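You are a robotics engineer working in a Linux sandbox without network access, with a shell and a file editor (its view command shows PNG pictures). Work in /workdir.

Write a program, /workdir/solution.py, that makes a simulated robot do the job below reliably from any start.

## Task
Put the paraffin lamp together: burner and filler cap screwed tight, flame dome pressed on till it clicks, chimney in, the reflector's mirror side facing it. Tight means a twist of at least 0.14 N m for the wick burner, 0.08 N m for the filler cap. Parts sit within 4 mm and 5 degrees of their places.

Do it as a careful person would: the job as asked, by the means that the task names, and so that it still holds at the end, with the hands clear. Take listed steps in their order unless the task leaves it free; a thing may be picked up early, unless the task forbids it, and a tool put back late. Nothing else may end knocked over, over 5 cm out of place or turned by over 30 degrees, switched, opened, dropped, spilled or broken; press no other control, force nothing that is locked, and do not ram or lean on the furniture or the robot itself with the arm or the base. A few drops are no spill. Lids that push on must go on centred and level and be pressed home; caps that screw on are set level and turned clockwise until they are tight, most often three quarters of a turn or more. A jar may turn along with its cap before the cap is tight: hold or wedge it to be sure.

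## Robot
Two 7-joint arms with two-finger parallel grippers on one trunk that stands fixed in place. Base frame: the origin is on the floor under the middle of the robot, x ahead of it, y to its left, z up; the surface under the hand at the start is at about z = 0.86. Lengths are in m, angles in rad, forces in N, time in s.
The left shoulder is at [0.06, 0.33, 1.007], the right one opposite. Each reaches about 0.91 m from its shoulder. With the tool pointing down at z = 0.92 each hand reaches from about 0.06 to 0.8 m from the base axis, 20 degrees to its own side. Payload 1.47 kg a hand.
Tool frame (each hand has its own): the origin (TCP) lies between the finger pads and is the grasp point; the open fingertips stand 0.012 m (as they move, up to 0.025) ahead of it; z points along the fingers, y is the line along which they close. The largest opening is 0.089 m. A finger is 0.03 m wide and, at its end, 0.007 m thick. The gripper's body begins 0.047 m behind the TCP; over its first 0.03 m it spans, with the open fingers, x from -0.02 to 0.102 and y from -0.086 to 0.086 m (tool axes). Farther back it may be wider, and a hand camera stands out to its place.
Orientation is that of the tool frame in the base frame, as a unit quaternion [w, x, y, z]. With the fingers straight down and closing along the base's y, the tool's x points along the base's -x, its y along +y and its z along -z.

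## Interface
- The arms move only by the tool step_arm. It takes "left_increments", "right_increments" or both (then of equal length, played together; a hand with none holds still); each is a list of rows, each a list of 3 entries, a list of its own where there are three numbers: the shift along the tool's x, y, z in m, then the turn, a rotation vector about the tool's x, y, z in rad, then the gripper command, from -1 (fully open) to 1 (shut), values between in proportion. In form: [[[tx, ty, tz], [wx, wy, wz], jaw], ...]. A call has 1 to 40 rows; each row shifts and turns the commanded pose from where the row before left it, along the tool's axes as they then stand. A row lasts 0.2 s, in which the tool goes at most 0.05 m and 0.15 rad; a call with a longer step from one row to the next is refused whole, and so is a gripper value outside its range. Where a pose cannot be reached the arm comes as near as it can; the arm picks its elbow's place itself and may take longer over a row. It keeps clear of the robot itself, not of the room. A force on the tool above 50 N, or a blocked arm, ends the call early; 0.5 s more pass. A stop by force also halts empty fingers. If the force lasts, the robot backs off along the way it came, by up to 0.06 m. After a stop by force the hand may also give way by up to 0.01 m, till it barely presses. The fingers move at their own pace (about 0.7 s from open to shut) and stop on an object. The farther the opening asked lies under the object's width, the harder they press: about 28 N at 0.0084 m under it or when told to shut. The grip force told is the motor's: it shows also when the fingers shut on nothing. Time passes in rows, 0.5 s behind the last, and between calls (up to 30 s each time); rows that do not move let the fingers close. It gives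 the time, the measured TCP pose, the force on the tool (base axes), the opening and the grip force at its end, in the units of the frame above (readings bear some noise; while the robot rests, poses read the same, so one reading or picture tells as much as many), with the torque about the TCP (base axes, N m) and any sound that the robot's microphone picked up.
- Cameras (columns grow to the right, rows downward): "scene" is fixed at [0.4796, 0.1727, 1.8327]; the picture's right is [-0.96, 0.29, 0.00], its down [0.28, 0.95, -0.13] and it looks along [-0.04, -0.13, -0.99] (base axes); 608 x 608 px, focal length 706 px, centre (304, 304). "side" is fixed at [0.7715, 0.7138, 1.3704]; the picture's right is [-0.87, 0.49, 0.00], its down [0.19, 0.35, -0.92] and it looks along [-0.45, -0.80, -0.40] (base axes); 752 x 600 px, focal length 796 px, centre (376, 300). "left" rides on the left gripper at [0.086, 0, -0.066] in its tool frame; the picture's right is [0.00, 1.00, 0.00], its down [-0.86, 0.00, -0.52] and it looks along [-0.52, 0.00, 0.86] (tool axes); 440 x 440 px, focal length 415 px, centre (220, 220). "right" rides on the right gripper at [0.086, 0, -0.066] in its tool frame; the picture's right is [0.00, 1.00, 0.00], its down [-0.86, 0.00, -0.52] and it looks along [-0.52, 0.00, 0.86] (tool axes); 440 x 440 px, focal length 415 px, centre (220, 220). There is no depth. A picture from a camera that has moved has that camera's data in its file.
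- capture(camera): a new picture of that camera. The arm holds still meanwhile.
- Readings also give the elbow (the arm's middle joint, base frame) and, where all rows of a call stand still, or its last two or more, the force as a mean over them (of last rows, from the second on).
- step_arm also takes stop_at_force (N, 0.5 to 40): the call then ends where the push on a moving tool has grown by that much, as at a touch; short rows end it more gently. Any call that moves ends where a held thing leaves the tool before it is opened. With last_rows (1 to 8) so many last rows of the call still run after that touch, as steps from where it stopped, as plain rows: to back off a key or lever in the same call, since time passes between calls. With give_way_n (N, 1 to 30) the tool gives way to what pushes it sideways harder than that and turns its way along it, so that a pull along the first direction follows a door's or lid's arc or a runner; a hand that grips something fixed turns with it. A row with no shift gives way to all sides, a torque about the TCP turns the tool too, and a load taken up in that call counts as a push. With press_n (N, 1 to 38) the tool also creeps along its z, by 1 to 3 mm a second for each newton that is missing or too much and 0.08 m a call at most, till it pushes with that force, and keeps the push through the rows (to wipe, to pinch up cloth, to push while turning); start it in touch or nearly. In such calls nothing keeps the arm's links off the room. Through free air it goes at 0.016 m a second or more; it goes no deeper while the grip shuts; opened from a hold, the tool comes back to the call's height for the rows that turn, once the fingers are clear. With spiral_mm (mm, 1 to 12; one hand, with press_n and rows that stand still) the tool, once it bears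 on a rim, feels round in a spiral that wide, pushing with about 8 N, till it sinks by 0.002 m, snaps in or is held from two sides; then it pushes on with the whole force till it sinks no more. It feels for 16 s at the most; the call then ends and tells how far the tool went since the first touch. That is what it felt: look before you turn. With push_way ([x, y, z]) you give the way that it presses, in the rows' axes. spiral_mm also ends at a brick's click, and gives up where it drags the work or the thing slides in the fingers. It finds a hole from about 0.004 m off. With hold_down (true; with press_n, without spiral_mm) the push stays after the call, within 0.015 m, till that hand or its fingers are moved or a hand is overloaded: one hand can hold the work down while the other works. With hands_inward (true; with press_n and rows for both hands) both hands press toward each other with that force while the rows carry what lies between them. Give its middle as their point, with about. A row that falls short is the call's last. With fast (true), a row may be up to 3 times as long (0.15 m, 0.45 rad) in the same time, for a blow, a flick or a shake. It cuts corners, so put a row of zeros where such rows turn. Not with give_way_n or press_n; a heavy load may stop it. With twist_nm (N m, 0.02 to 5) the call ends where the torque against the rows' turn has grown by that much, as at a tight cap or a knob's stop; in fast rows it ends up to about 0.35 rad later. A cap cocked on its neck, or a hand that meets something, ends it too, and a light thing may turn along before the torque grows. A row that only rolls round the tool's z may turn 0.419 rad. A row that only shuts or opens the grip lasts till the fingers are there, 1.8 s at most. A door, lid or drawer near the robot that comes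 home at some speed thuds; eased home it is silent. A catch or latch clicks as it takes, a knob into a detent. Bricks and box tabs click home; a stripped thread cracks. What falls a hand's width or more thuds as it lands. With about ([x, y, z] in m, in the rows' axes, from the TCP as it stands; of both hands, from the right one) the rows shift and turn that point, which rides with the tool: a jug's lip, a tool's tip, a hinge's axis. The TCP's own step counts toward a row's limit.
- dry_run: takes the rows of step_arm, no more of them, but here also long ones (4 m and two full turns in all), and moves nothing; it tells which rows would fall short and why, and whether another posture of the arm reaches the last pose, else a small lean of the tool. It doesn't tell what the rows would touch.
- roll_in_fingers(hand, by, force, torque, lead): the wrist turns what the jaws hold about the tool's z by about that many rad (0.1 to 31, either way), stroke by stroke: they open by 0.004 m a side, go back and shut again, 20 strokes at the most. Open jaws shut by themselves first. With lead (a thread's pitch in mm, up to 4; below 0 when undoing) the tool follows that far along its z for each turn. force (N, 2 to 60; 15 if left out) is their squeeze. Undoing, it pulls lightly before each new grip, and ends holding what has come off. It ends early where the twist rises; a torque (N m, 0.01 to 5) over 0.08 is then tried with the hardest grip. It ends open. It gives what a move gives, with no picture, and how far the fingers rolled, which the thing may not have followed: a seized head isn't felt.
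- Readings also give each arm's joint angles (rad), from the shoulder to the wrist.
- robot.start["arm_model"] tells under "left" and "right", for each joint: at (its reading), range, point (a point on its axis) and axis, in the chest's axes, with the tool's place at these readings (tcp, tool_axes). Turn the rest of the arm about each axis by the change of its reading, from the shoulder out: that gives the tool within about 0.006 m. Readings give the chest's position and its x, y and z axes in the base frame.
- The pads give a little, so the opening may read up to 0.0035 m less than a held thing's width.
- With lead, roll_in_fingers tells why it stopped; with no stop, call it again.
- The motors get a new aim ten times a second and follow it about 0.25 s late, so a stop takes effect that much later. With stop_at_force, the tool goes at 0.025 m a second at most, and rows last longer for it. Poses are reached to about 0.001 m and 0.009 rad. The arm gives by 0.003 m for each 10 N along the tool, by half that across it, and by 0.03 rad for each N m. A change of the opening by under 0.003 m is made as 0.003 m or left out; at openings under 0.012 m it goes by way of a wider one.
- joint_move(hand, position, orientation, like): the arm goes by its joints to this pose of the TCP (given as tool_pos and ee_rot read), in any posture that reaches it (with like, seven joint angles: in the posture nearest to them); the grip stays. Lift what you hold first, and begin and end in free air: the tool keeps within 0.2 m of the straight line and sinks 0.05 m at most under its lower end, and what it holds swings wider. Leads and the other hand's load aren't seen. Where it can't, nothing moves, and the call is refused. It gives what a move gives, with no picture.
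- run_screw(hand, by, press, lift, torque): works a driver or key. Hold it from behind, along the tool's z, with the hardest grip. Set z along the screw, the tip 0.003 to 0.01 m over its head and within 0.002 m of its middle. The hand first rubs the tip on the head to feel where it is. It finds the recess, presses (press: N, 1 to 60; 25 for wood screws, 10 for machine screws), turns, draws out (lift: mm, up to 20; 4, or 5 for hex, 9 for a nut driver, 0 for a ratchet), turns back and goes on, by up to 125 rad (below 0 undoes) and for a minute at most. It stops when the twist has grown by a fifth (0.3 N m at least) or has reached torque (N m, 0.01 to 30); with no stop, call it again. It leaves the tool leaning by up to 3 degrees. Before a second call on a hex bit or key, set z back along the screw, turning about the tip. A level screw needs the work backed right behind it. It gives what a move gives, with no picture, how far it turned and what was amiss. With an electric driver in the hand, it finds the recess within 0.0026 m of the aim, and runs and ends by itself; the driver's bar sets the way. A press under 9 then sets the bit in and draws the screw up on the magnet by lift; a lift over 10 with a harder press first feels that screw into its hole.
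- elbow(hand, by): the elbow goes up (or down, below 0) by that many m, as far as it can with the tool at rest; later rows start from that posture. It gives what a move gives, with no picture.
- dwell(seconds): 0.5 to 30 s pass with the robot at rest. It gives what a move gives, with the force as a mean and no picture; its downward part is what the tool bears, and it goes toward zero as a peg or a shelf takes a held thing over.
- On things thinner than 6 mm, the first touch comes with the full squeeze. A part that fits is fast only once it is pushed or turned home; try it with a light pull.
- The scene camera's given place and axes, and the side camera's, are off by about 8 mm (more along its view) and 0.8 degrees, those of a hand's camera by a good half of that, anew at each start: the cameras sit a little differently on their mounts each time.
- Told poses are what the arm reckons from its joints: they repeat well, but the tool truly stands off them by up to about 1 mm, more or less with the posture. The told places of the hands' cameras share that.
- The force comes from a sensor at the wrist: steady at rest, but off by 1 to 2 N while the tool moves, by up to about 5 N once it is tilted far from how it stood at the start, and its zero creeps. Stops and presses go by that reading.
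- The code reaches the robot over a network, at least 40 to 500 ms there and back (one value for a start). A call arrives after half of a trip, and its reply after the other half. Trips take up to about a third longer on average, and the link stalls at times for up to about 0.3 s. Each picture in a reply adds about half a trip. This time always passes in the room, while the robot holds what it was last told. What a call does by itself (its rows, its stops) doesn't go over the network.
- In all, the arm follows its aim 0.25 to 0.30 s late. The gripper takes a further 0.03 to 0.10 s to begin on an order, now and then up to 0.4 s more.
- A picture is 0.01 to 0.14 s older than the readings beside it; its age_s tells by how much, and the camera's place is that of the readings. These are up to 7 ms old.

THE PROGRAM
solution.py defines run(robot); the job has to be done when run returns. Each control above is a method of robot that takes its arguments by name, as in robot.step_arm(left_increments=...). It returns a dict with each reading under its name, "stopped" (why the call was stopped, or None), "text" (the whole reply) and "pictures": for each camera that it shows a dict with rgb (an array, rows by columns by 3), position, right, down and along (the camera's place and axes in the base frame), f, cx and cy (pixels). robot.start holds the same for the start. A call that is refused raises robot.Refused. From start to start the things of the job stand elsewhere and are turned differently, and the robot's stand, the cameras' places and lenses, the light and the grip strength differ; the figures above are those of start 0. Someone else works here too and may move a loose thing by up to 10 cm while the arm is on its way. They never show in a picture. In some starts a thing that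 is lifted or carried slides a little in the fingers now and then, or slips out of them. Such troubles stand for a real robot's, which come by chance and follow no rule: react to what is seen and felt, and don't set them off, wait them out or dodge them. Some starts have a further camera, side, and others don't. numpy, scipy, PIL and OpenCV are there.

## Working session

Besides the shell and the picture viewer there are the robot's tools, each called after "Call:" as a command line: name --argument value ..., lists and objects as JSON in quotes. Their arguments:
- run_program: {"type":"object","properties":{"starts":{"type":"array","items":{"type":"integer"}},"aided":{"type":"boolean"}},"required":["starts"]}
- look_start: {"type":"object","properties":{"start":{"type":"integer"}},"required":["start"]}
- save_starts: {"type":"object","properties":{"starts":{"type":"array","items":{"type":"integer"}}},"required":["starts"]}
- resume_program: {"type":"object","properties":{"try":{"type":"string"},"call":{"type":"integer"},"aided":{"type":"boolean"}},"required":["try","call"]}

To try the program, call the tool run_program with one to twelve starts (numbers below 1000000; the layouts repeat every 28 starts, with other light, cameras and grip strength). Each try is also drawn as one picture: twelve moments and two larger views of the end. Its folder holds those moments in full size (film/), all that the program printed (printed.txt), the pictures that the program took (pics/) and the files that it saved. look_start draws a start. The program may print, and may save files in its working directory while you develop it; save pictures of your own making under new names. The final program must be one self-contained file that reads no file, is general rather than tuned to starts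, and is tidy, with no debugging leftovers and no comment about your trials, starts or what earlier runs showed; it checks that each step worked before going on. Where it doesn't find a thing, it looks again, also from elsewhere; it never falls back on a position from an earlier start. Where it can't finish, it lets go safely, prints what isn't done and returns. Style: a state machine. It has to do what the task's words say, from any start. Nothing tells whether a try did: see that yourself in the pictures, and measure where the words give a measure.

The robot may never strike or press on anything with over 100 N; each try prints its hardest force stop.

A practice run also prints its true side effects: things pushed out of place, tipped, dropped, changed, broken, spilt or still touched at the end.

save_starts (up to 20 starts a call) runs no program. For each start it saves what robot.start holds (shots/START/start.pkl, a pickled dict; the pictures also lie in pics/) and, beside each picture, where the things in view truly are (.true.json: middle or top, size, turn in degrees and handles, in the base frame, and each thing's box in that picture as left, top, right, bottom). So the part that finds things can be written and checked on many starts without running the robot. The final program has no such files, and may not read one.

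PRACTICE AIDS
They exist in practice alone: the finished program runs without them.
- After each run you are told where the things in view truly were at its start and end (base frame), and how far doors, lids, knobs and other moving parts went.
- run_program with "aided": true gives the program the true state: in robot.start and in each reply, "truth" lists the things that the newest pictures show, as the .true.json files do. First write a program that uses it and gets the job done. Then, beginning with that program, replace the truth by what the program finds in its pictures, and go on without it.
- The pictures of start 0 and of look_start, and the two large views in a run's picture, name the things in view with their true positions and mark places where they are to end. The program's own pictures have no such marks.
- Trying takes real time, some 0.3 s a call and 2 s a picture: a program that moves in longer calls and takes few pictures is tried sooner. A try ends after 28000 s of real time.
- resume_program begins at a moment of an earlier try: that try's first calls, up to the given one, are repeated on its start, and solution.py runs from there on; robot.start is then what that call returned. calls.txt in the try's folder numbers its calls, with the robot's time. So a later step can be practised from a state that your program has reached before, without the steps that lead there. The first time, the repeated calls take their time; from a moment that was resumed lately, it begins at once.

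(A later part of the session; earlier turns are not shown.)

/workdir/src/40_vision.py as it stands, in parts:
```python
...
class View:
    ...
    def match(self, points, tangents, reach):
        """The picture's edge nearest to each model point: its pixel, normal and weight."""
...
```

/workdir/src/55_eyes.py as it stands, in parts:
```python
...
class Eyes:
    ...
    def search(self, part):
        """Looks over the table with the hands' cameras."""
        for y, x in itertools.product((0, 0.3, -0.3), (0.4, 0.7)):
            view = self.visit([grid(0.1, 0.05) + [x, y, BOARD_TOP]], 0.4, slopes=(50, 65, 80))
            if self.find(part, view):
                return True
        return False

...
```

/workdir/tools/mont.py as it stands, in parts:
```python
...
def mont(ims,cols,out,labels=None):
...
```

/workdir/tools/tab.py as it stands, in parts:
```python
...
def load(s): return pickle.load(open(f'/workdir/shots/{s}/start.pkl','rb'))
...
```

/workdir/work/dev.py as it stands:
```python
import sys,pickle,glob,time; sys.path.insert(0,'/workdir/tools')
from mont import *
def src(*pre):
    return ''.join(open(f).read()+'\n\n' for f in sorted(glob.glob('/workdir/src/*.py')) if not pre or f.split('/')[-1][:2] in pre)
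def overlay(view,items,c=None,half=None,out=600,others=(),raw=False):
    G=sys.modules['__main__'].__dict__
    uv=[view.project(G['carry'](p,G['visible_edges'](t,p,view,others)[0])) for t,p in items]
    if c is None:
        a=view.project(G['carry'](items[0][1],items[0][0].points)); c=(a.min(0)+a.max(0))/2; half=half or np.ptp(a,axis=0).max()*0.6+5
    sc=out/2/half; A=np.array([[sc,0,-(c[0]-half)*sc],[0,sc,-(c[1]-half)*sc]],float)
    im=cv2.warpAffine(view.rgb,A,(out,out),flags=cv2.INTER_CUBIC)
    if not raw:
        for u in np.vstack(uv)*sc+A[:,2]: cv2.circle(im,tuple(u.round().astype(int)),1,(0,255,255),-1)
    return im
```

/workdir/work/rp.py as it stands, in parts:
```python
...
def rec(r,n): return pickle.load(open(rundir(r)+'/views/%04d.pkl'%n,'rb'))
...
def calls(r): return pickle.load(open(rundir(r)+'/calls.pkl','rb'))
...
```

View /workdir/work/m2.png

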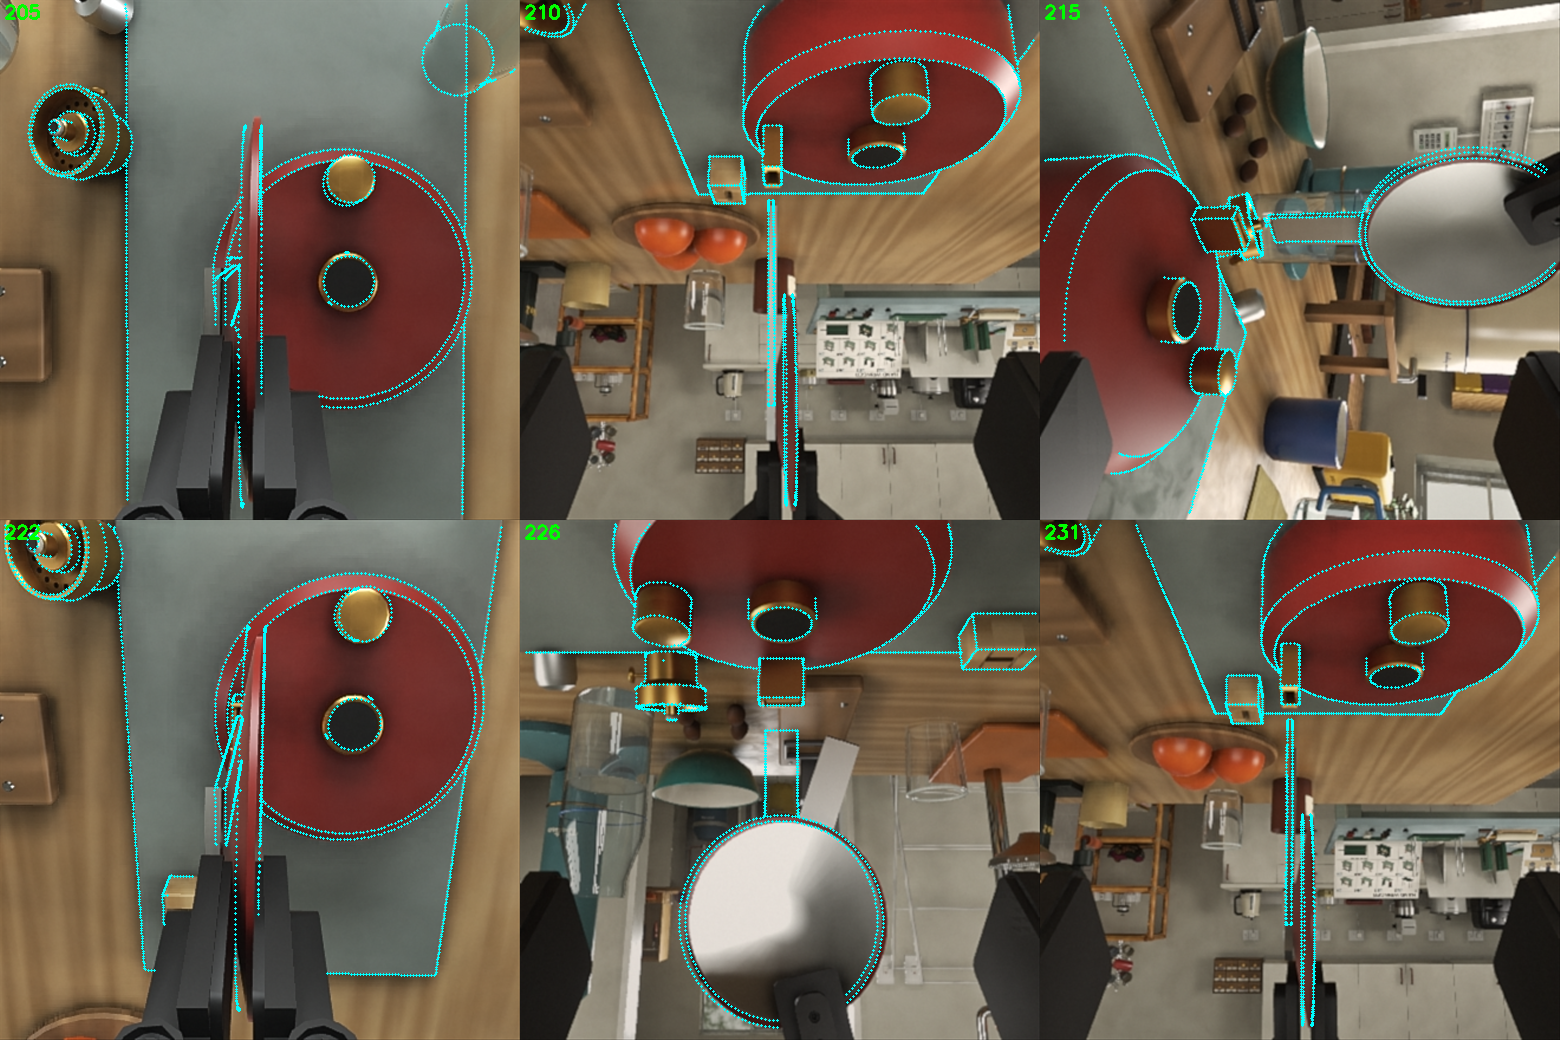

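```bash
cd /workdir && cat > work/st1.py <<'E'
import sys,glob,re
for d in sorted(glob.glob('/workdir/runs/%s_start*'%sys.argv[1]),key=lambda s:int(s.split('start')[-1])):
    st=None; first=False
    for l in open(d+'/printed.txt'):
        m=re.match(r'\s*[\d.]+ ([A-Z_]+) (.*) #',l)
        if m:
            st,part=m.groups()
            if st=='PICK': first=True
        if ' plan ' in l: plan=re.sub(r".*plan \(|'|tool tilt|lean|array",'',l).strip()[:34]
        if st=='ALIGN' and 'measure' in l:
            a=re.findall(r'\(\d+, ([\d.-]+)\)',l); mis=re.search(r'misfit (\[.*?\])',l).group(1); e=re.search(r'err (\[.*?\]) tt (\S+)',l)
            print(d.split('start')[-1].rjust(2),part[-7:].ljust(7),'F' if first else ' ',' '.join(x[1:4] for x in a),'mis',re.sub(r'\s+',' ',mis).ljust(18),'err',re.sub(r'\s+',' ',e.group(1)).ljust(18),'tt',e.group(2).ljust(3),plan if first else ''); first=False
E
python work/st1.py 015
```

```text
 0  burner F .56 .59 .59 mis [ 0.8 52.2 0.2]    err [ 0.2 -2.7 0.4]    tt 0   left, 0.7,  0,  0, 0.0576, None)
 0 ler cap F .46 .32 .34 mis [ 0.4 49. 0.2]     err [-0.5 0.2 -1.3]    tt 0   left, 3.1,  15,  75, 0.0266, None)
 0 me dome F .54 .41 .54 mis [ 1.9 46. 0.3]     err [-0.8 0.6 -1.3]    tt 1   left, 3.0,  22,  45, 0.033, None)
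 0 chimney F .51 .25 .39 mis [ 2.6 42.4 0.2]    err [ 1. -1.1 -1.4]    tt 0   right, 0.6,  30,  30, 0.0376, None
 0 flector F .51 .59 .56 mis [ 0.5 46.6 0.7]    err [-0.6 -0.3 0.8]    tt 1   left, 0.7,  32,  31, 0.0065, None)
 1  burner F .57 .58 .6 mis [ 0.8 52.2 0.2]    err [0.4 3. 0.4]       tt 0   right, 0.8,  0,  0, 0.0576, None)
 1 ler cap F .41 .58 .47 mis [ 1. 51.2 0.2]     err [0.6 0.8 0.9]      tt 0   right, 2.2,  15,  15, 0.0266, None
 1 me dome F .43 .56 .46 mis [ 2. 45.4 0.1]     err [-0.4 1.6 -1.9]    tt 1   right, 2.8,  14,  15, 0.033, None)
 1 chimney F .57 .5 .51 mis [ 0.9 43.8 0.1]    err [-0.5 2. -1. ]     tt 1   left, 0.5,  30,  30, 0.0376, None)
 1 flector F .44 .6 .51 mis [ 1.8 46.6 0.2]    err [0.1 1.5 0.8]      tt 1   left, 0.9,  58,  59, 0.0065, None)
 2  burner F .62 .57 .61 mis [ 0.5 52.5 0.1]    err [-1.7 2.8 0.7]     tt 0   right, 0.9,  30,  60, 0.0576, None
 2 ler cap F .52 .37 .39 mis [ 0.4 52.6 0.2]    err [0.1 0.2 0.3]      tt 1   left, 2.4,  31,  30, 0.0266, None)
 2 me dome F .67 .57 .32 mis [ 3.3 46.9 0.1]    err [-0.2 -1.5 -0.4]   tt 1   right, 3.1,  36,  60, 0.033, None)
 2 chimney F .43 .31 .44 mis [ 1. 44.4 1.1]     err [-0.8 -0.2 -0.4]   tt 0   right, 0.8,  21,  75, 0.0588, None
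 2 flector F .42 .68 .63 mis [ 3.1 44.5 2.6]    err [-0.1 0.4 0.7]     tt 2   left, 0.9,  34,  31, 0.0065, None)
 4 ler cap F .54 .47 .5 mis [ 0.2 51.1 0.2]    err [-0.3 -0.2 -0.2]   tt 1   right, 2.2,  1,  0, 0.0266, None)
 4 flector F .5 .54 .59 mis [34.2 50.6 16.7]   err [ -0.2 -10.8 1.5]  tt 2   left, 0.5,  32,  30, 0.0065, None)
 4 flector   .53 .6 .39 mis [ 1.2 45.1 0.3]    err [ 0.7 -9.6 -1.7]   tt 19  
 5 ler cap F .7 .32 .31 mis [ 1.1 52.1 11.8]   err [-1.4 -0.6 -0.4]   tt 0   left, 2.1,  13,  45, 0.0266, None)
 5 ler cap   .69 .29 .32 mis [ 0.5 50.4 0.3]    err [-0.4 -1.7 0.1]    tt 12  
 5 flector F .42 .81 .64 mis [ 3.3 44.7 2.4]    err [-0.3 -1.9 -0. ]   tt 2   left, 0.4,  2,  0, 0.0065, None)
 7  burner F .6 .58 .61 mis [ 0.8 51.6 0.3]    err [-3.5 0.2 -0.2]    tt 0   left, 0.6,  0,  0, 0.0576, None)
 7 ler cap F .62 .1 .1 mis [ 1.6 58.2 37.9]   err [-0. -9. 6.]       tt 0   left, 2.1,  0,  0, 0.0266, None)
 7 ler cap F .6 .47 .34 mis [ 0.2 51.1 0.2]    err [-1. -0. -0.2]     tt 0   right, 2.2,  0,  0, 0.0266, None)
 7 me dome F .7 .44 .46 mis [ 0.3 46.5 2.4]    err [-0.3 0.5 -0.8]    tt 1   left, 3.6,  13,  75, 0.033, None)
 7 chimney F .43 .51 .5 mis [ 2.6 42.9 0.1]    err [-2.9 0.8 -1.9]    tt 0   left, 0.9,  21,  75, 0.0588, None)
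 7 flector F .62 .52 .56 mis [ 3.1 45.7 3.9]    err [-1. -0.9 0.7]     tt 4   left, 0.7,  35,  31, 0.0065, None)
 8  burner F .58 .48 .61 mis [ 0.5 51.2 0.1]    err [-0.9 2.5 0.4]     tt 1   left, 0.8,  15,  15, 0.0576, None)
 8 ler cap F .51 .15 .25 mis [ 1.4 50. 0. ]     err [-0.7 0.7 -0.3]    tt 1   left, 2.1,  1,  0, 0.0266, None)
 8 me dome F .56 .45 .61 mis [ 0.5 45.8 0.1]    err [-0.2 0.2 -1.5]    tt 1   left, 2.9,  14,  15, 0.033, None)
 8 chimney F .52 .4 .41 mis [ 0.9 43.4 0.3]    err [-0.5 0.5 -0.4]    tt 0   left, 0.5,  0,  0, 0.0376, None)
 8 flector F .24 .56 .42 mis [59.3 28. 29.5]    err [0.7 8.8 6.2]      tt 11  left, 0.7,  32,  31, 0.0065, None)
 8 flector   .42 .31 .55 mis [ 5.7 42.3 0.3]    err [ 0.8 9.2 -1.5]    tt 19  
 9  burner F .57 .6 .62 mis [ 3.9 49.1 1.6]    err [0.9 0.1 0.3]      tt 2   right, 0.7,  1,  0, 0.0576, None)
 9 ler cap F .5 .45 .5 mis [ 3.3 47.7 0.1]    err [1.6 0.3 0.4]      tt 2   right, 4.1,  30,  60, 0.0266, None
 9 me dome F .5 .57 .5 mis [ 0.8 43.4 2. ]    err [ 0.5 0.1 -1.9]    tt 1   right, 2.8,  15,  15, 0.033, None)
 9 chimney F .38 .33 .36 mis [ 3.7 41.8 0.5]    err [0.2 1.1 0. ]      tt 1   left, 0.9,  21,  75, 0.0588, None)
 9 flector F .41 .54 .49 mis [ 2.7 47.3 0.3]    err [-0.3 4.7 0.5]     tt 9   left, 0.6,  51,  60, 0.0065, None)
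 9 flector   .36 .46 .54 mis [ 0.6 44.6 0.3]    err [-0.4 4.7 0.8]     tt 9   
 9 flector   .37 .48 .47 mis [ 0.5 44.1 0.3]    err [-0.3 5. 0.3]      tt 10  
 9 flector   .53 .55 .59 mis [17.2 46.8 9.8]    err [-0.8 0.3 1. ]     tt 9   
 9 flector   .46 .55 .56 mis [ 1. 44.4 1. ]     err [-0.3 -0.6 0.5]    tt 1   
 9 flector   .54 .37 .7 mis [ 1.2 45.1 0.3]    err [0.2 1. 0.6]       tt 1   
 9 flector F .57 .3 .1 mis [ 9.3 31.1 11.6]   err [-4.2 -5.1 11.7]   tt 2   left, 0.7,  31,  31, 0.0065, None)
 9 flector   .59 .58 .53 mis [36.2 34.5 15.8]   err [ 2.6 13.9 -0.1]   tt 13  
 9 flector   .55 .29 .62 mis [28.3 49.1 15.5]   err [ 1.4 4.5 -2.5]    tt 28  
 9 flector   .61 .38 .57 mis [ 0.5 44.6 0.4]    err [ 1.4 6. -1.2]     tt 13  
10  burner F .56 .62 .59 mis [ 0.4 51.4 0. ]    err [1.5 0.7 0.6]      tt 0   left, 0.9,  13,  60, 0.0576, None)
10 ler cap F .58 .49 .55 mis [ 0.6 50.8 0.3]    err [-0.5 1.3 0.5]     tt 0   right, 2.4,  1,  0, 0.0266, None)
10 me dome F .64 .41 .68 mis [ 1.6 49.1 0. ]    err [0.5 2.2 0.8]      tt 0   right, 3.8,  0,  90, 0.033, None)
10 chimney F .48 .5 .47 mis [ 1.1 43.2 0.2]    err [-0.1 2. -0.6]     tt 0   left, 0.6,  30,  30, 0.0376, None)
10 flector F .56 .66 .6 mis [ 9.2 45.6 6.2]    err [-0.5 2. 0.4]      tt 6   left, 0.8,  54,  60, 0.0065, None)
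11  burner F .59 .58 .56 mis [ 1.5 52. 0.3]     err [0.4 2.5 0.2]      tt 0   right, 0.8,  0,  0, 0.0576, None)
11 ler cap F .4 .26 .44 mis [ 0.1 50.6 0.2]    err [-0.2 0.4 0.3]     tt 1   left, 2.1,  1,  0, 0.0266, None)
11 me dome F .65 .47 .44 mis [ 0.5 46.4 0.1]    err [ 0. -0.2 -0.9]    tt 1   left, 3.7,  14,  75, 0.033, None)
11 chimney F .51 .33 .31 mis [ 0.6 44. 0.7]     err [-0.5 -1.1 -0.8]   tt 1   right, 0.5,  30,  30, 0.0376, None
11 flector F .6 .59 .44 mis [ 4.2 49.4 4.3]    err [-0.2 -1.6 3.4]    tt 1   left, 0.7,  32,  31, 0.0065, None)
12  burner F .64 .6 .61 mis [ 0.3 52.3 0.2]    err [-0.9 2.5 0.5]     tt 0   left, 0.6,  20,  0, 0.0576, None)
12 ler cap F .56 .42 .2 mis [ 0.6 51. 0.1]     err [ 0.2 -0.9 -0.3]   tt 0   left, 2.3,  15,  15, 0.0266, None)
12 me dome F .35 .44 .57 mis [ 1.6 47.5 0.1]    err [-0.7 0.4 -0.8]    tt 1   right, 3.0,  19,  45, 0.033, None)
12 chimney F .51 .47 .52 mis [ 2. 46.2 0.3]     err [ 0.3 0.6 -0.6]    tt 0   left, 1.1,  36,  60, 0.0588, None)
12 flector F .64 .62 .52 mis [23.9 49.9 13.8]   err [0.4 4.8 0.9]      tt 1   left, 0.7,  30,  31, 0.0065, None)
12 flector   .69 .57 .56 mis [22.1 47.9 14.3]   err [ 0.9 -0.4 0.7]    tt 15  
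12 flector   .72 .61 .58 mis [ 2.7 44.4 1.6]    err [-0.3 -1.6 0.6]    tt 1   
14  burner F .57 .59 .59 mis [ 1.7 52.3 0.3]    err [ 2.5 -1. 0.5]     tt 0   left, 0.8,  15,  15, 0.0576, None)
14 ler cap F .6 .52 .49 mis [ 0.5 52. 0.1]     err [ 0.3 0.2 -0.3]    tt 1   right, 2.5,  15,  15, 0.0266, None
14 me dome F .6 .33 .33 mis [ 0.7 45.8 0.1]    err [-0.3 -0.6 -1.5]   tt 1   left, 2.9,  14,  15, 0.033, None)
14 chimney F .37 .27 .54 mis [ 0.6 44. 0.1]     err [-1.3 1. 0.2]      tt 0   right, 0.9,  21,  75, 0.0588, None
14 flector F .67 .58 .4 mis [ 1.3 45.3 0.1]    err [-1.4 -2.8 0.5]    tt 2   left, 1.0,  33,  31, 0.0065, None)
```

```bash
cd /workdir && for s in 7 8 9 10 11 12; do echo == $s; grep -E "shows reflector|confirm" runs/015_start$s/printed.txt | grep -E "reflector|tt [0-9]+" | grep -E "reflector" | head -4 | cut -c1-170;  grep -A14 "PICK reflector" runs/015_start$s/printed.txt | grep -E "confirm|hold|Setback" | head -5| cut -c1-170; done; python - <<'E'
import json,glob
d=json.load(open(glob.glob('/workdir/shots/0/pics/*scene.true.json')[0]))
print(json.dumps(d)[:2500])
E
```

```text
== 7
  96.1   shows reflector False [(51, 0.32), (54, 0.6)] at [0.6431 0.281  0.9501] tilt 2.2 | err [-1.9  1.   0.1] tt 2
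 104.8   shows reflector True [(54, 0.66), (58, 0.43)] at [0.6434 0.2799 0.9493] tilt 3.6 | err [-1.6 -0.1 -0.7] tt 2
 811.8   confirm #451 [ 1.8 -5.6  0. ] at [0.6434 0.2799 0.9493] tilt 3.6 | err [-2.6 -0.1 -0.7] tt 2
 817.9   hold left 0.0067 part in tool [ 37.4   7.5 138. ] [-0.52  -0.    -0.854]
 838.2   hold left 0.0067 part in tool [ 39.3   7.5 135.7] [-0.566 -0.007 -0.824]
== 8
 124.8   shows reflector True [(65, 0.61), (68, 0.6)] at [0.6439 0.279  0.9501] tilt 0.8 | err [-1.1 -1.   0.1] tt 2
1129.5   shows reflector True [(612, 0.74), (616, 0.66)] at [0.5408 0.2707 0.8769] tilt 91.6 | err [-0.2 -0.3 -2.1] tt 90
1026.7   confirm #557 [ 1.3 -4.7 -0.1] at [0.6439 0.279  0.9501] tilt 0.8 | err [-2.1 -1.   0.1] tt 2
1032.9   hold left 0.0072 part in tool [ 37.4   7.5 138. ] [-0.52  -0.    -0.854]
1050.6   hold left 0.0019 part in tool [ 96.7   4.6 121.4] [-0.872  0.026 -0.488]
1079.7   hold left 0.0019 part in tool [ 98.4   0.6 124. ] [-0.872  0.026 -0.488]
== 9
 152.4   shows reflector False [(71, 0.31), (77, 0.61)] at [0.6445 0.1784 0.9499] tilt 0.5 | err [-0.5 -1.6 -0.1] tt 2
 162.1   shows reflector True [(77, 0.62), (81, 0.44)] at [0.6445 0.1776 0.9497] tilt 1.6 | err [-0.5 -2.4 -0.3] tt 2
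1025.4   shows reflector True [(493, 0.35), (496, 0.56)] at [0.6448 0.1829 0.9494] tilt 9.2 | err [-1.2  2.9 -0.6] tt 2
1292.6   shows reflector True [(641, 0.47), (645, 0.58)] at [0.6449 0.1771 0.9495] tilt 2.3 | err [-1.1 -2.9 -0.5] tt 2
1004.8   confirm #485 [ 0.4 10.2  0.2] at [0.6445 0.1776 0.9497] tilt 1.6 | err [-1.5 -2.4 -0.3] tt 2
Setback: the reflector has been moved.
1034.4   confirm #501 [-0.9 -4.7 -0.1] at [0.6448 0.1829 0.9494] tilt 9.2 | err [-1.2  2.9 -0.6] tt 2
1040.8   hold left 0.0067 part in tool [-90.9  -7.5 105.2] [ 0.866  0.    -0.5  ]
1065.3   hold left 0.0064 part in tool [-90.4  -6.8 102.3] [ 0.866  0.    -0.5  ]
== 10
 120.4   shows reflector True [(53, 0.62), (57, 0.6)] at [0.6947 0.1328 0.9504] tilt 6.3 | err [-0.3  2.8  0.4] tt 2
 816.0   confirm #402 [0.5 2.7 0. ] at [0.6947 0.1328 0.9504] tilt 6.3 | err [-1.3  2.8  0.4] tt 2
 822.5   hold left 0.006 part in tool [-90.9  -7.5 105.2] [ 0.866  0.    -0.5  ]
 845.1   hold left 0.006 part in tool [-86.2  -6.4 112.8] [ 0.807 -0.01  -0.59 ]
== 11
 130.1   shows reflector True [(53, 0.37), (56, 0.63)] at [0.5931 0.1801 0.9486] tilt 2.1 | err [-1.9  0.1 -1.4] tt 2
2117.1   shows reflector True [(1013, 0.43), (1016, 0.56)] at [0.5947 0.181  0.9492] tilt 1.3 | err [-1.3  1.  -0.8] tt 2
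2093.2   confirm #1005 [ 2.2 -9.2  0.3] at [0.5931 0.1801 0.9486] tilt 2.1 | err [-2.9  0.1 -1.4] tt 2
Setback: the reflector has been moved.
2129.8   confirm #1021 [0.9 7.7 0.1] at [0.5947 0.181  0.9492] tilt 1.3 | err [-1.3  1.  -0.8] tt 2
2136.5   hold left 0.0068 part in tool [ 37.4   7.5 138. ] [-0.52  -0.    -0.854]
2156.0   hold left 0.0068 part in tool [ 37.7   7.2 132.6] [-0.58   0.003 -0.815]
== 12
 110.7   shows reflector True [(53, 0.4), (56, 0.65)] at [0.594  0.2302 0.9491] tilt 1.7 | err [-1.   0.2 -0.9] tt 2
 770.9   confirm #381 [ 1.  -4.7  0.1] at [0.594  0.2302 0.9491] tilt 1.7 | err [-2.   1.2 -0.9] tt 2
 777.1   hold left 0.0073 part in tool [ 37.4   7.5 138. ] [-0.52  -0.    -0.854]
 800.2   hold left 0.0073 part in tool [ 54.    7.1 122.5] [-0.707  0.006 -0.707]
 835.0   hold left 0.0073 part in tool [ 34.3   6.6 138.3] [-0.509  0.017 -0.861]
 868.3   hold left 0.0073 part in tool [ 33.7   5.6 138.4] [-0.509  0.017 -0.861]
{"time_s": 0.0, "things": [{"name": "lamp chimney", "centre": [0.474, 0.283, 0.954], "size": [0.059, 0.059, 0.165], "yaw": -158.0, "tilt": 0, "foot_top_z": [0.872, 1.037], "box": [306, 449, 353, 503]}, {"name": "lamp reflector", "centre": [0.595, 0.23, 0.95], "size": [0.104, 0.014, 0.157], "yaw": -90.0, "tilt": 2, "foot_top_z": [0.872, 1.029], "box": [212, 421, 239, 507]}, {"name": "filler cap", "centre": [0.689, -0.075, 0.869], "size": [0.027, 0.027, 0.018], "yaw": -75.0, "tilt": 180, "foot_top_z": [0.86, 0.878], "box": [90, 251, 113, 272]}, {"name": "wick burner", "centre": [0.505, -0.113, 0.898], "size": [0.058, 0.063, 0.053], "yaw": 146.0, "tilt": 0, "foot_top_z": [0.872, 0.925], "box": [197, 166, 241, 218]}, {"name": "flame dome", "centre": [0.433, -0.164, 0.88], "size": [0.033, 0.033, 0.03], "yaw": -8.0, "tilt": 24, "foot_top_z":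 [0.859, 0.902], "box": [249, 134, 275, 163]}, {"name": "lamp tank", "centre": [0.497, 0.075, 0.913], "size": [0.16, 0.16, 0.082], "yaw": -90.0, "tilt": 0, "foot_top_z": [0.872, 0.954], "box": [203, 260, 326, 384]}, {"name": "wiping cloth", "centre": [0.493, -0.383, 0.863], "corners": [[0.572, -0.306, 0.863], [0.415, -0.299, 0.866], [0.41, -0.456, 0.863], [0.567, -0.464, 0.865]], "top_z": 0.866, "own_corners": [[0.415, -0.299, 0.866], [0.41, -0.456, 0.863], [0.567, -0.464, 0.865], [0.572, -0.306, 0.863]], "lies_open": 1.0, "box": [116, 0, 247, 87]}, {"name": "lamp board", "centre": [0.522, 0.075, 0.88], "size": [0.44, 0.24, 0.04], "yaw": -90.0, "tilt": 0, "foot_top_z": [0.86, 0.9], "box": [122, 156, 382, 515]}, {"name": "mug", "centre": [0.636, -0.347, 0.906], "size": [0.118, 0.078, 0.092], "yaw": -70.0, "tilt": 0, "foot_top_z": [0.86, 0.952], "box": [45, 23, 124, 108]}]}
```

```bash
cd /workdir && grep -A22 "PICK reflector" runs/015_start8/printed.txt | cut -c1-200 | head -30; cd work; python - <<'E'
from rp import *
for n,k,a,o in calls('015_8'):
    if 556<=n<=590: print(n,k,o['time_s'],'w',o['left_gripper_width'],'gf',o['left_gripper_force'],'F',o['left_wrist_force'],'T',o['left_wrist_torque'],a.get('hand',''),o['left_tool_pos'])
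E
```

```text
1020.8 PICK reflector #553 (2185 s real)
1026.7   confirm #557 [ 1.3 -4.7 -0.1] at [0.6439 0.279  0.9501] tilt 0.8 | err [-2.1 -1.   0.1] tt 2
1032.9   hold left 0.0072 part in tool [ 37.4   7.5 138. ] [-0.52  -0.    -0.854]
1034.3 CARRY reflector #561 (2201 s real)
1036.5 ALIGN reflector #563 (2205 s real)
1050.6   measure True [(565, 0.24), (569, 0.56), (573, 0.42)] misfit [59.3 28.  29.5] at [0.6037 0.1428 1.0232] tilt 29.4 | err [0.7 8.8 6.2] tt 11 | tank  err [-1.4  0.4 -0.7] tt 0
1050.6   hold left 0.0019 part in tool [ 96.7   4.6 121.4] [-0.872  0.026 -0.488]
1050.6 CARRY reflector #573 (2245 s real)
1064.7 ALIGN reflector #578 (2272 s real)
1079.7   measure True [(580, 0.42), (584, 0.31), (589, 0.55)] misfit [ 5.7 42.3  0.3] at [0.5998 0.1202 1.0475] tilt 0.2 | err [ 0.8  9.2 -1.5] tt 19 | tank  err [ 0.3  0.1 -0.7] tt 0
1079.7   hold left 0.0019 part in tool [ 98.4   0.6 124. ] [-0.872  0.026 -0.488]
1079.7 LOWER reflector #589 (2303 s real)
1088.8 RELEASE reflector #591 (2315 s real)
1088.8   height -3.4 [-1.1 -1.2  4.3]
1091.6    #593 step_arm stop: None heard: thud
1091.6 FASTEN reflector #593 (2320 s real)
1091.6 CHECK reflector #593 (2320 s real)
1103.0   measure False [(597, -0.03), (601, 0.04)] misfit [8.8 0.6 2.5] at [0.61   0.1175 1.0057] tilt 1.3 | err [  69.  -153.5  126.7] tt 90 | tank  err [-0.6  0.4 -0.7] tt 0
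Setback: the reflector does not sit right.
1103.0 RECOVER reflector #601 (2336 s real)
1103.0 SURVEY reflector #601 (2336 s real)
1117.3   rejected reflector #609 at [0.6483 0.2805 0.9505] tilt 0.0 | err [107.3   9.5  71.5] tt 90
1129.5   shows reflector True [(612, 0.74), (616, 0.66)] at [0.5408 0.2707 0.8769] tilt 91.6 | err [-0.2 -0.3 -2.1] tt 90
556 dwell 1026.7 w 0.0208 gf 0.2 F [-0.7, -1.7, 1.0] T [0.3, -0.06, 0.07]  [0.6397, 0.3515, 1.0604]
558 step_arm 1028.7 w 0.0208 gf 0.1 F [-0.8, -1.9, 0.9] T [0.31, -0.07, 0.08]  [0.6414, 0.3506, 1.0592]
559 step_arm 1031.7 w 0.0208 gf 0.0 F [-0.8, -1.8, 0.9] T [0.3, -0.07, 0.07]  [0.6422, 0.3194, 1.0082]
560 step_arm 1032.9 w 0.0072 gf 28.3 F [0.0, -1.8, 1.0] T [0.31, -0.09, 0.12]  [0.6423, 0.3197, 1.0084]
561 step_arm 1034.3 w 0.0019 gf 24.8 F [-0.5, -1.8, 0.2] T [0.32, -0.06, 0.06]  [0.6415, 0.3193, 1.0532]
562 joint_move 1035.3 w 0.0019 gf 24.1 F [-0.7, -1.8, 0.2] T [0.33, -0.05, 0.09] left [0.6438, 0.3143, 1.1233]
563 joint_move 1036.5 w 0.0019 gf 24.4 F [-0.8, -1.0, 0.9] T [0.48, -0.12, 0.08] left [0.6026, 0.162, 1.109]
564 dwell 1037.5 w 0.0019 gf 24.2 F [-0.5, -1.1, 0.7] T [0.4, -0.07, 0.06]  [0.6026, 0.162, 1.1088]
566 joint_move 1039.8 w 0.0019 gf 24.6 F [-0.7, -1.4, 0.6] T [0.35, -0.08, 0.06] right [0.6026, 0.1621, 1.1087]
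567 joint_move 1042.2 w 0.0019 gf 23.4 F [-0.6, -1.2, 0.6] T [0.39, -0.06, 0.06] right [0.6026, 0.1619, 1.1087]
568 dwell 1043.3 w 0.0019 gf 23.7 F [-0.5, -1.2, 0.6] T [0.39, -0.07, 0.06]  [0.6026, 0.1618, 1.1087]
570 joint_move 1047.0 w 0.0019 gf 24.1 F [-0.7, -1.5, 0.8] T [0.39, -0.06, 0.05] right [0.6025, 0.1619, 1.1087]
571 joint_move 1049.5 w 0.0019 gf 23.8 F [-0.6, -1.6, 0.8] T [0.4, -0.06, 0.05] right [0.6026, 0.1619, 1.1087]
572 dwell 1050.6 w 0.0019 gf 24.4 F [-0.6, -1.6, 0.7] T [0.41, -0.07, 0.05]  [0.6026, 0.1619, 1.1087]
574 joint_move 1056.1 w 0.0019 gf 24.3 F [-0.6, -1.6, 0.6] T [0.41, -0.05, 0.05] right [0.6026, 0.1618, 1.1087]
575 joint_move 1058.8 w 0.0019 gf 23.1 F [-0.6, -1.9, 0.4] T [0.33, -0.05, 0.05] right [0.6026, 0.1619, 1.1087]
576 joint_move 1061.6 w 0.0019 gf 24.2 F [-0.7, -1.7, 0.4] T [0.32, -0.07, 0.05] right [0.6026, 0.1617, 1.1087]
577 joint_move 1063.1 w 0.0019 gf 24.2 F [-0.4, -1.2, 0.3] T [0.22, 0.04, 0.09] left [0.5706, 0.2033, 1.3255]
578 joint_move 1064.7 w 0.0019 gf 24.0 F [-1.2, -2.3, 0.7] T [0.37, -0.06, 0.14] left [0.5992, 0.1802, 1.1147]
579 dwell 1065.7 w 0.0019 gf 24.0 F [-0.9, -2.2, 0.8] T [0.38, -0.04, 0.1]  [0.5999, 0.1808, 1.1153]
581 joint_move 1068.0 w 0.0019 gf 23.9 F [-0.8, -2.3, 0.7] T [0.38, -0.04, 0.09] right [0.6, 0.1814, 1.1153]
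582 joint_move 1069.7 w 0.0019 gf 23.5 F [-0.8, -2.1, 0.8] T [0.38, -0.04, 0.1] right [0.5996, 0.1809, 1.115]
583 dwell 1070.7 w 0.0019 gf 24.0 F [-0.8, -2.2, 0.7] T [0.37, -0.05, 0.1]  [0.5998, 0.1805, 1.1152]
585 joint_move 1074.3 w 0.0019 gf 24.2 F [-1.0, -2.1, 0.7] T [0.36, -0.05, 0.12] right [0.5997, 0.1804, 1.1152]
586 joint_move 1077.1 w 0.0019 gf 24.3 F [-1.1, -2.3, 0.7] T [0.38, -0.05, 0.13] right [0.5997, 0.1805, 1.1152]
587 joint_move 1078.7 w 0.0019 gf 23.8 F [-1.0, -2.2, 0.9] T [0.39, -0.05, 0.12] right [0.5996, 0.1808, 1.1152]
588 dwell 1079.7 w 0.0019 gf 24.1 F [-1.0, -2.3, 0.8] T [0.39, -0.05, 0.12]  [0.5998, 0.1804, 1.1152]
590 step_arm 1085.0 w 0.0019 gf 24.0 F [-0.5, -2.0, 0.5] T [0.33, -0.02, 0.09]  [0.6053, 0.1817, 1.1132]
```

```bash
cd /workdir/work && OMP_NUM_THREADS=1 python - <<'E'
from rp import *
ims=[];N=[]
for r,n in [('015_8',557),('015_8',565),('015_8',569),('015_8',573),('015_8',584),('015_8',589),('015_8',612),('015_8',616),('015_8',65),('015_8',68),('015_10',53),('015_10',57)]:
    d=rec(r,n); ims.append(cv2.resize(d['pic']['rgb'],(440,440),interpolation=cv2.INTER_CUBIC)); N.append(n)
mont(ims,4,'m.png',N)
E
```

```text
(no output)
```

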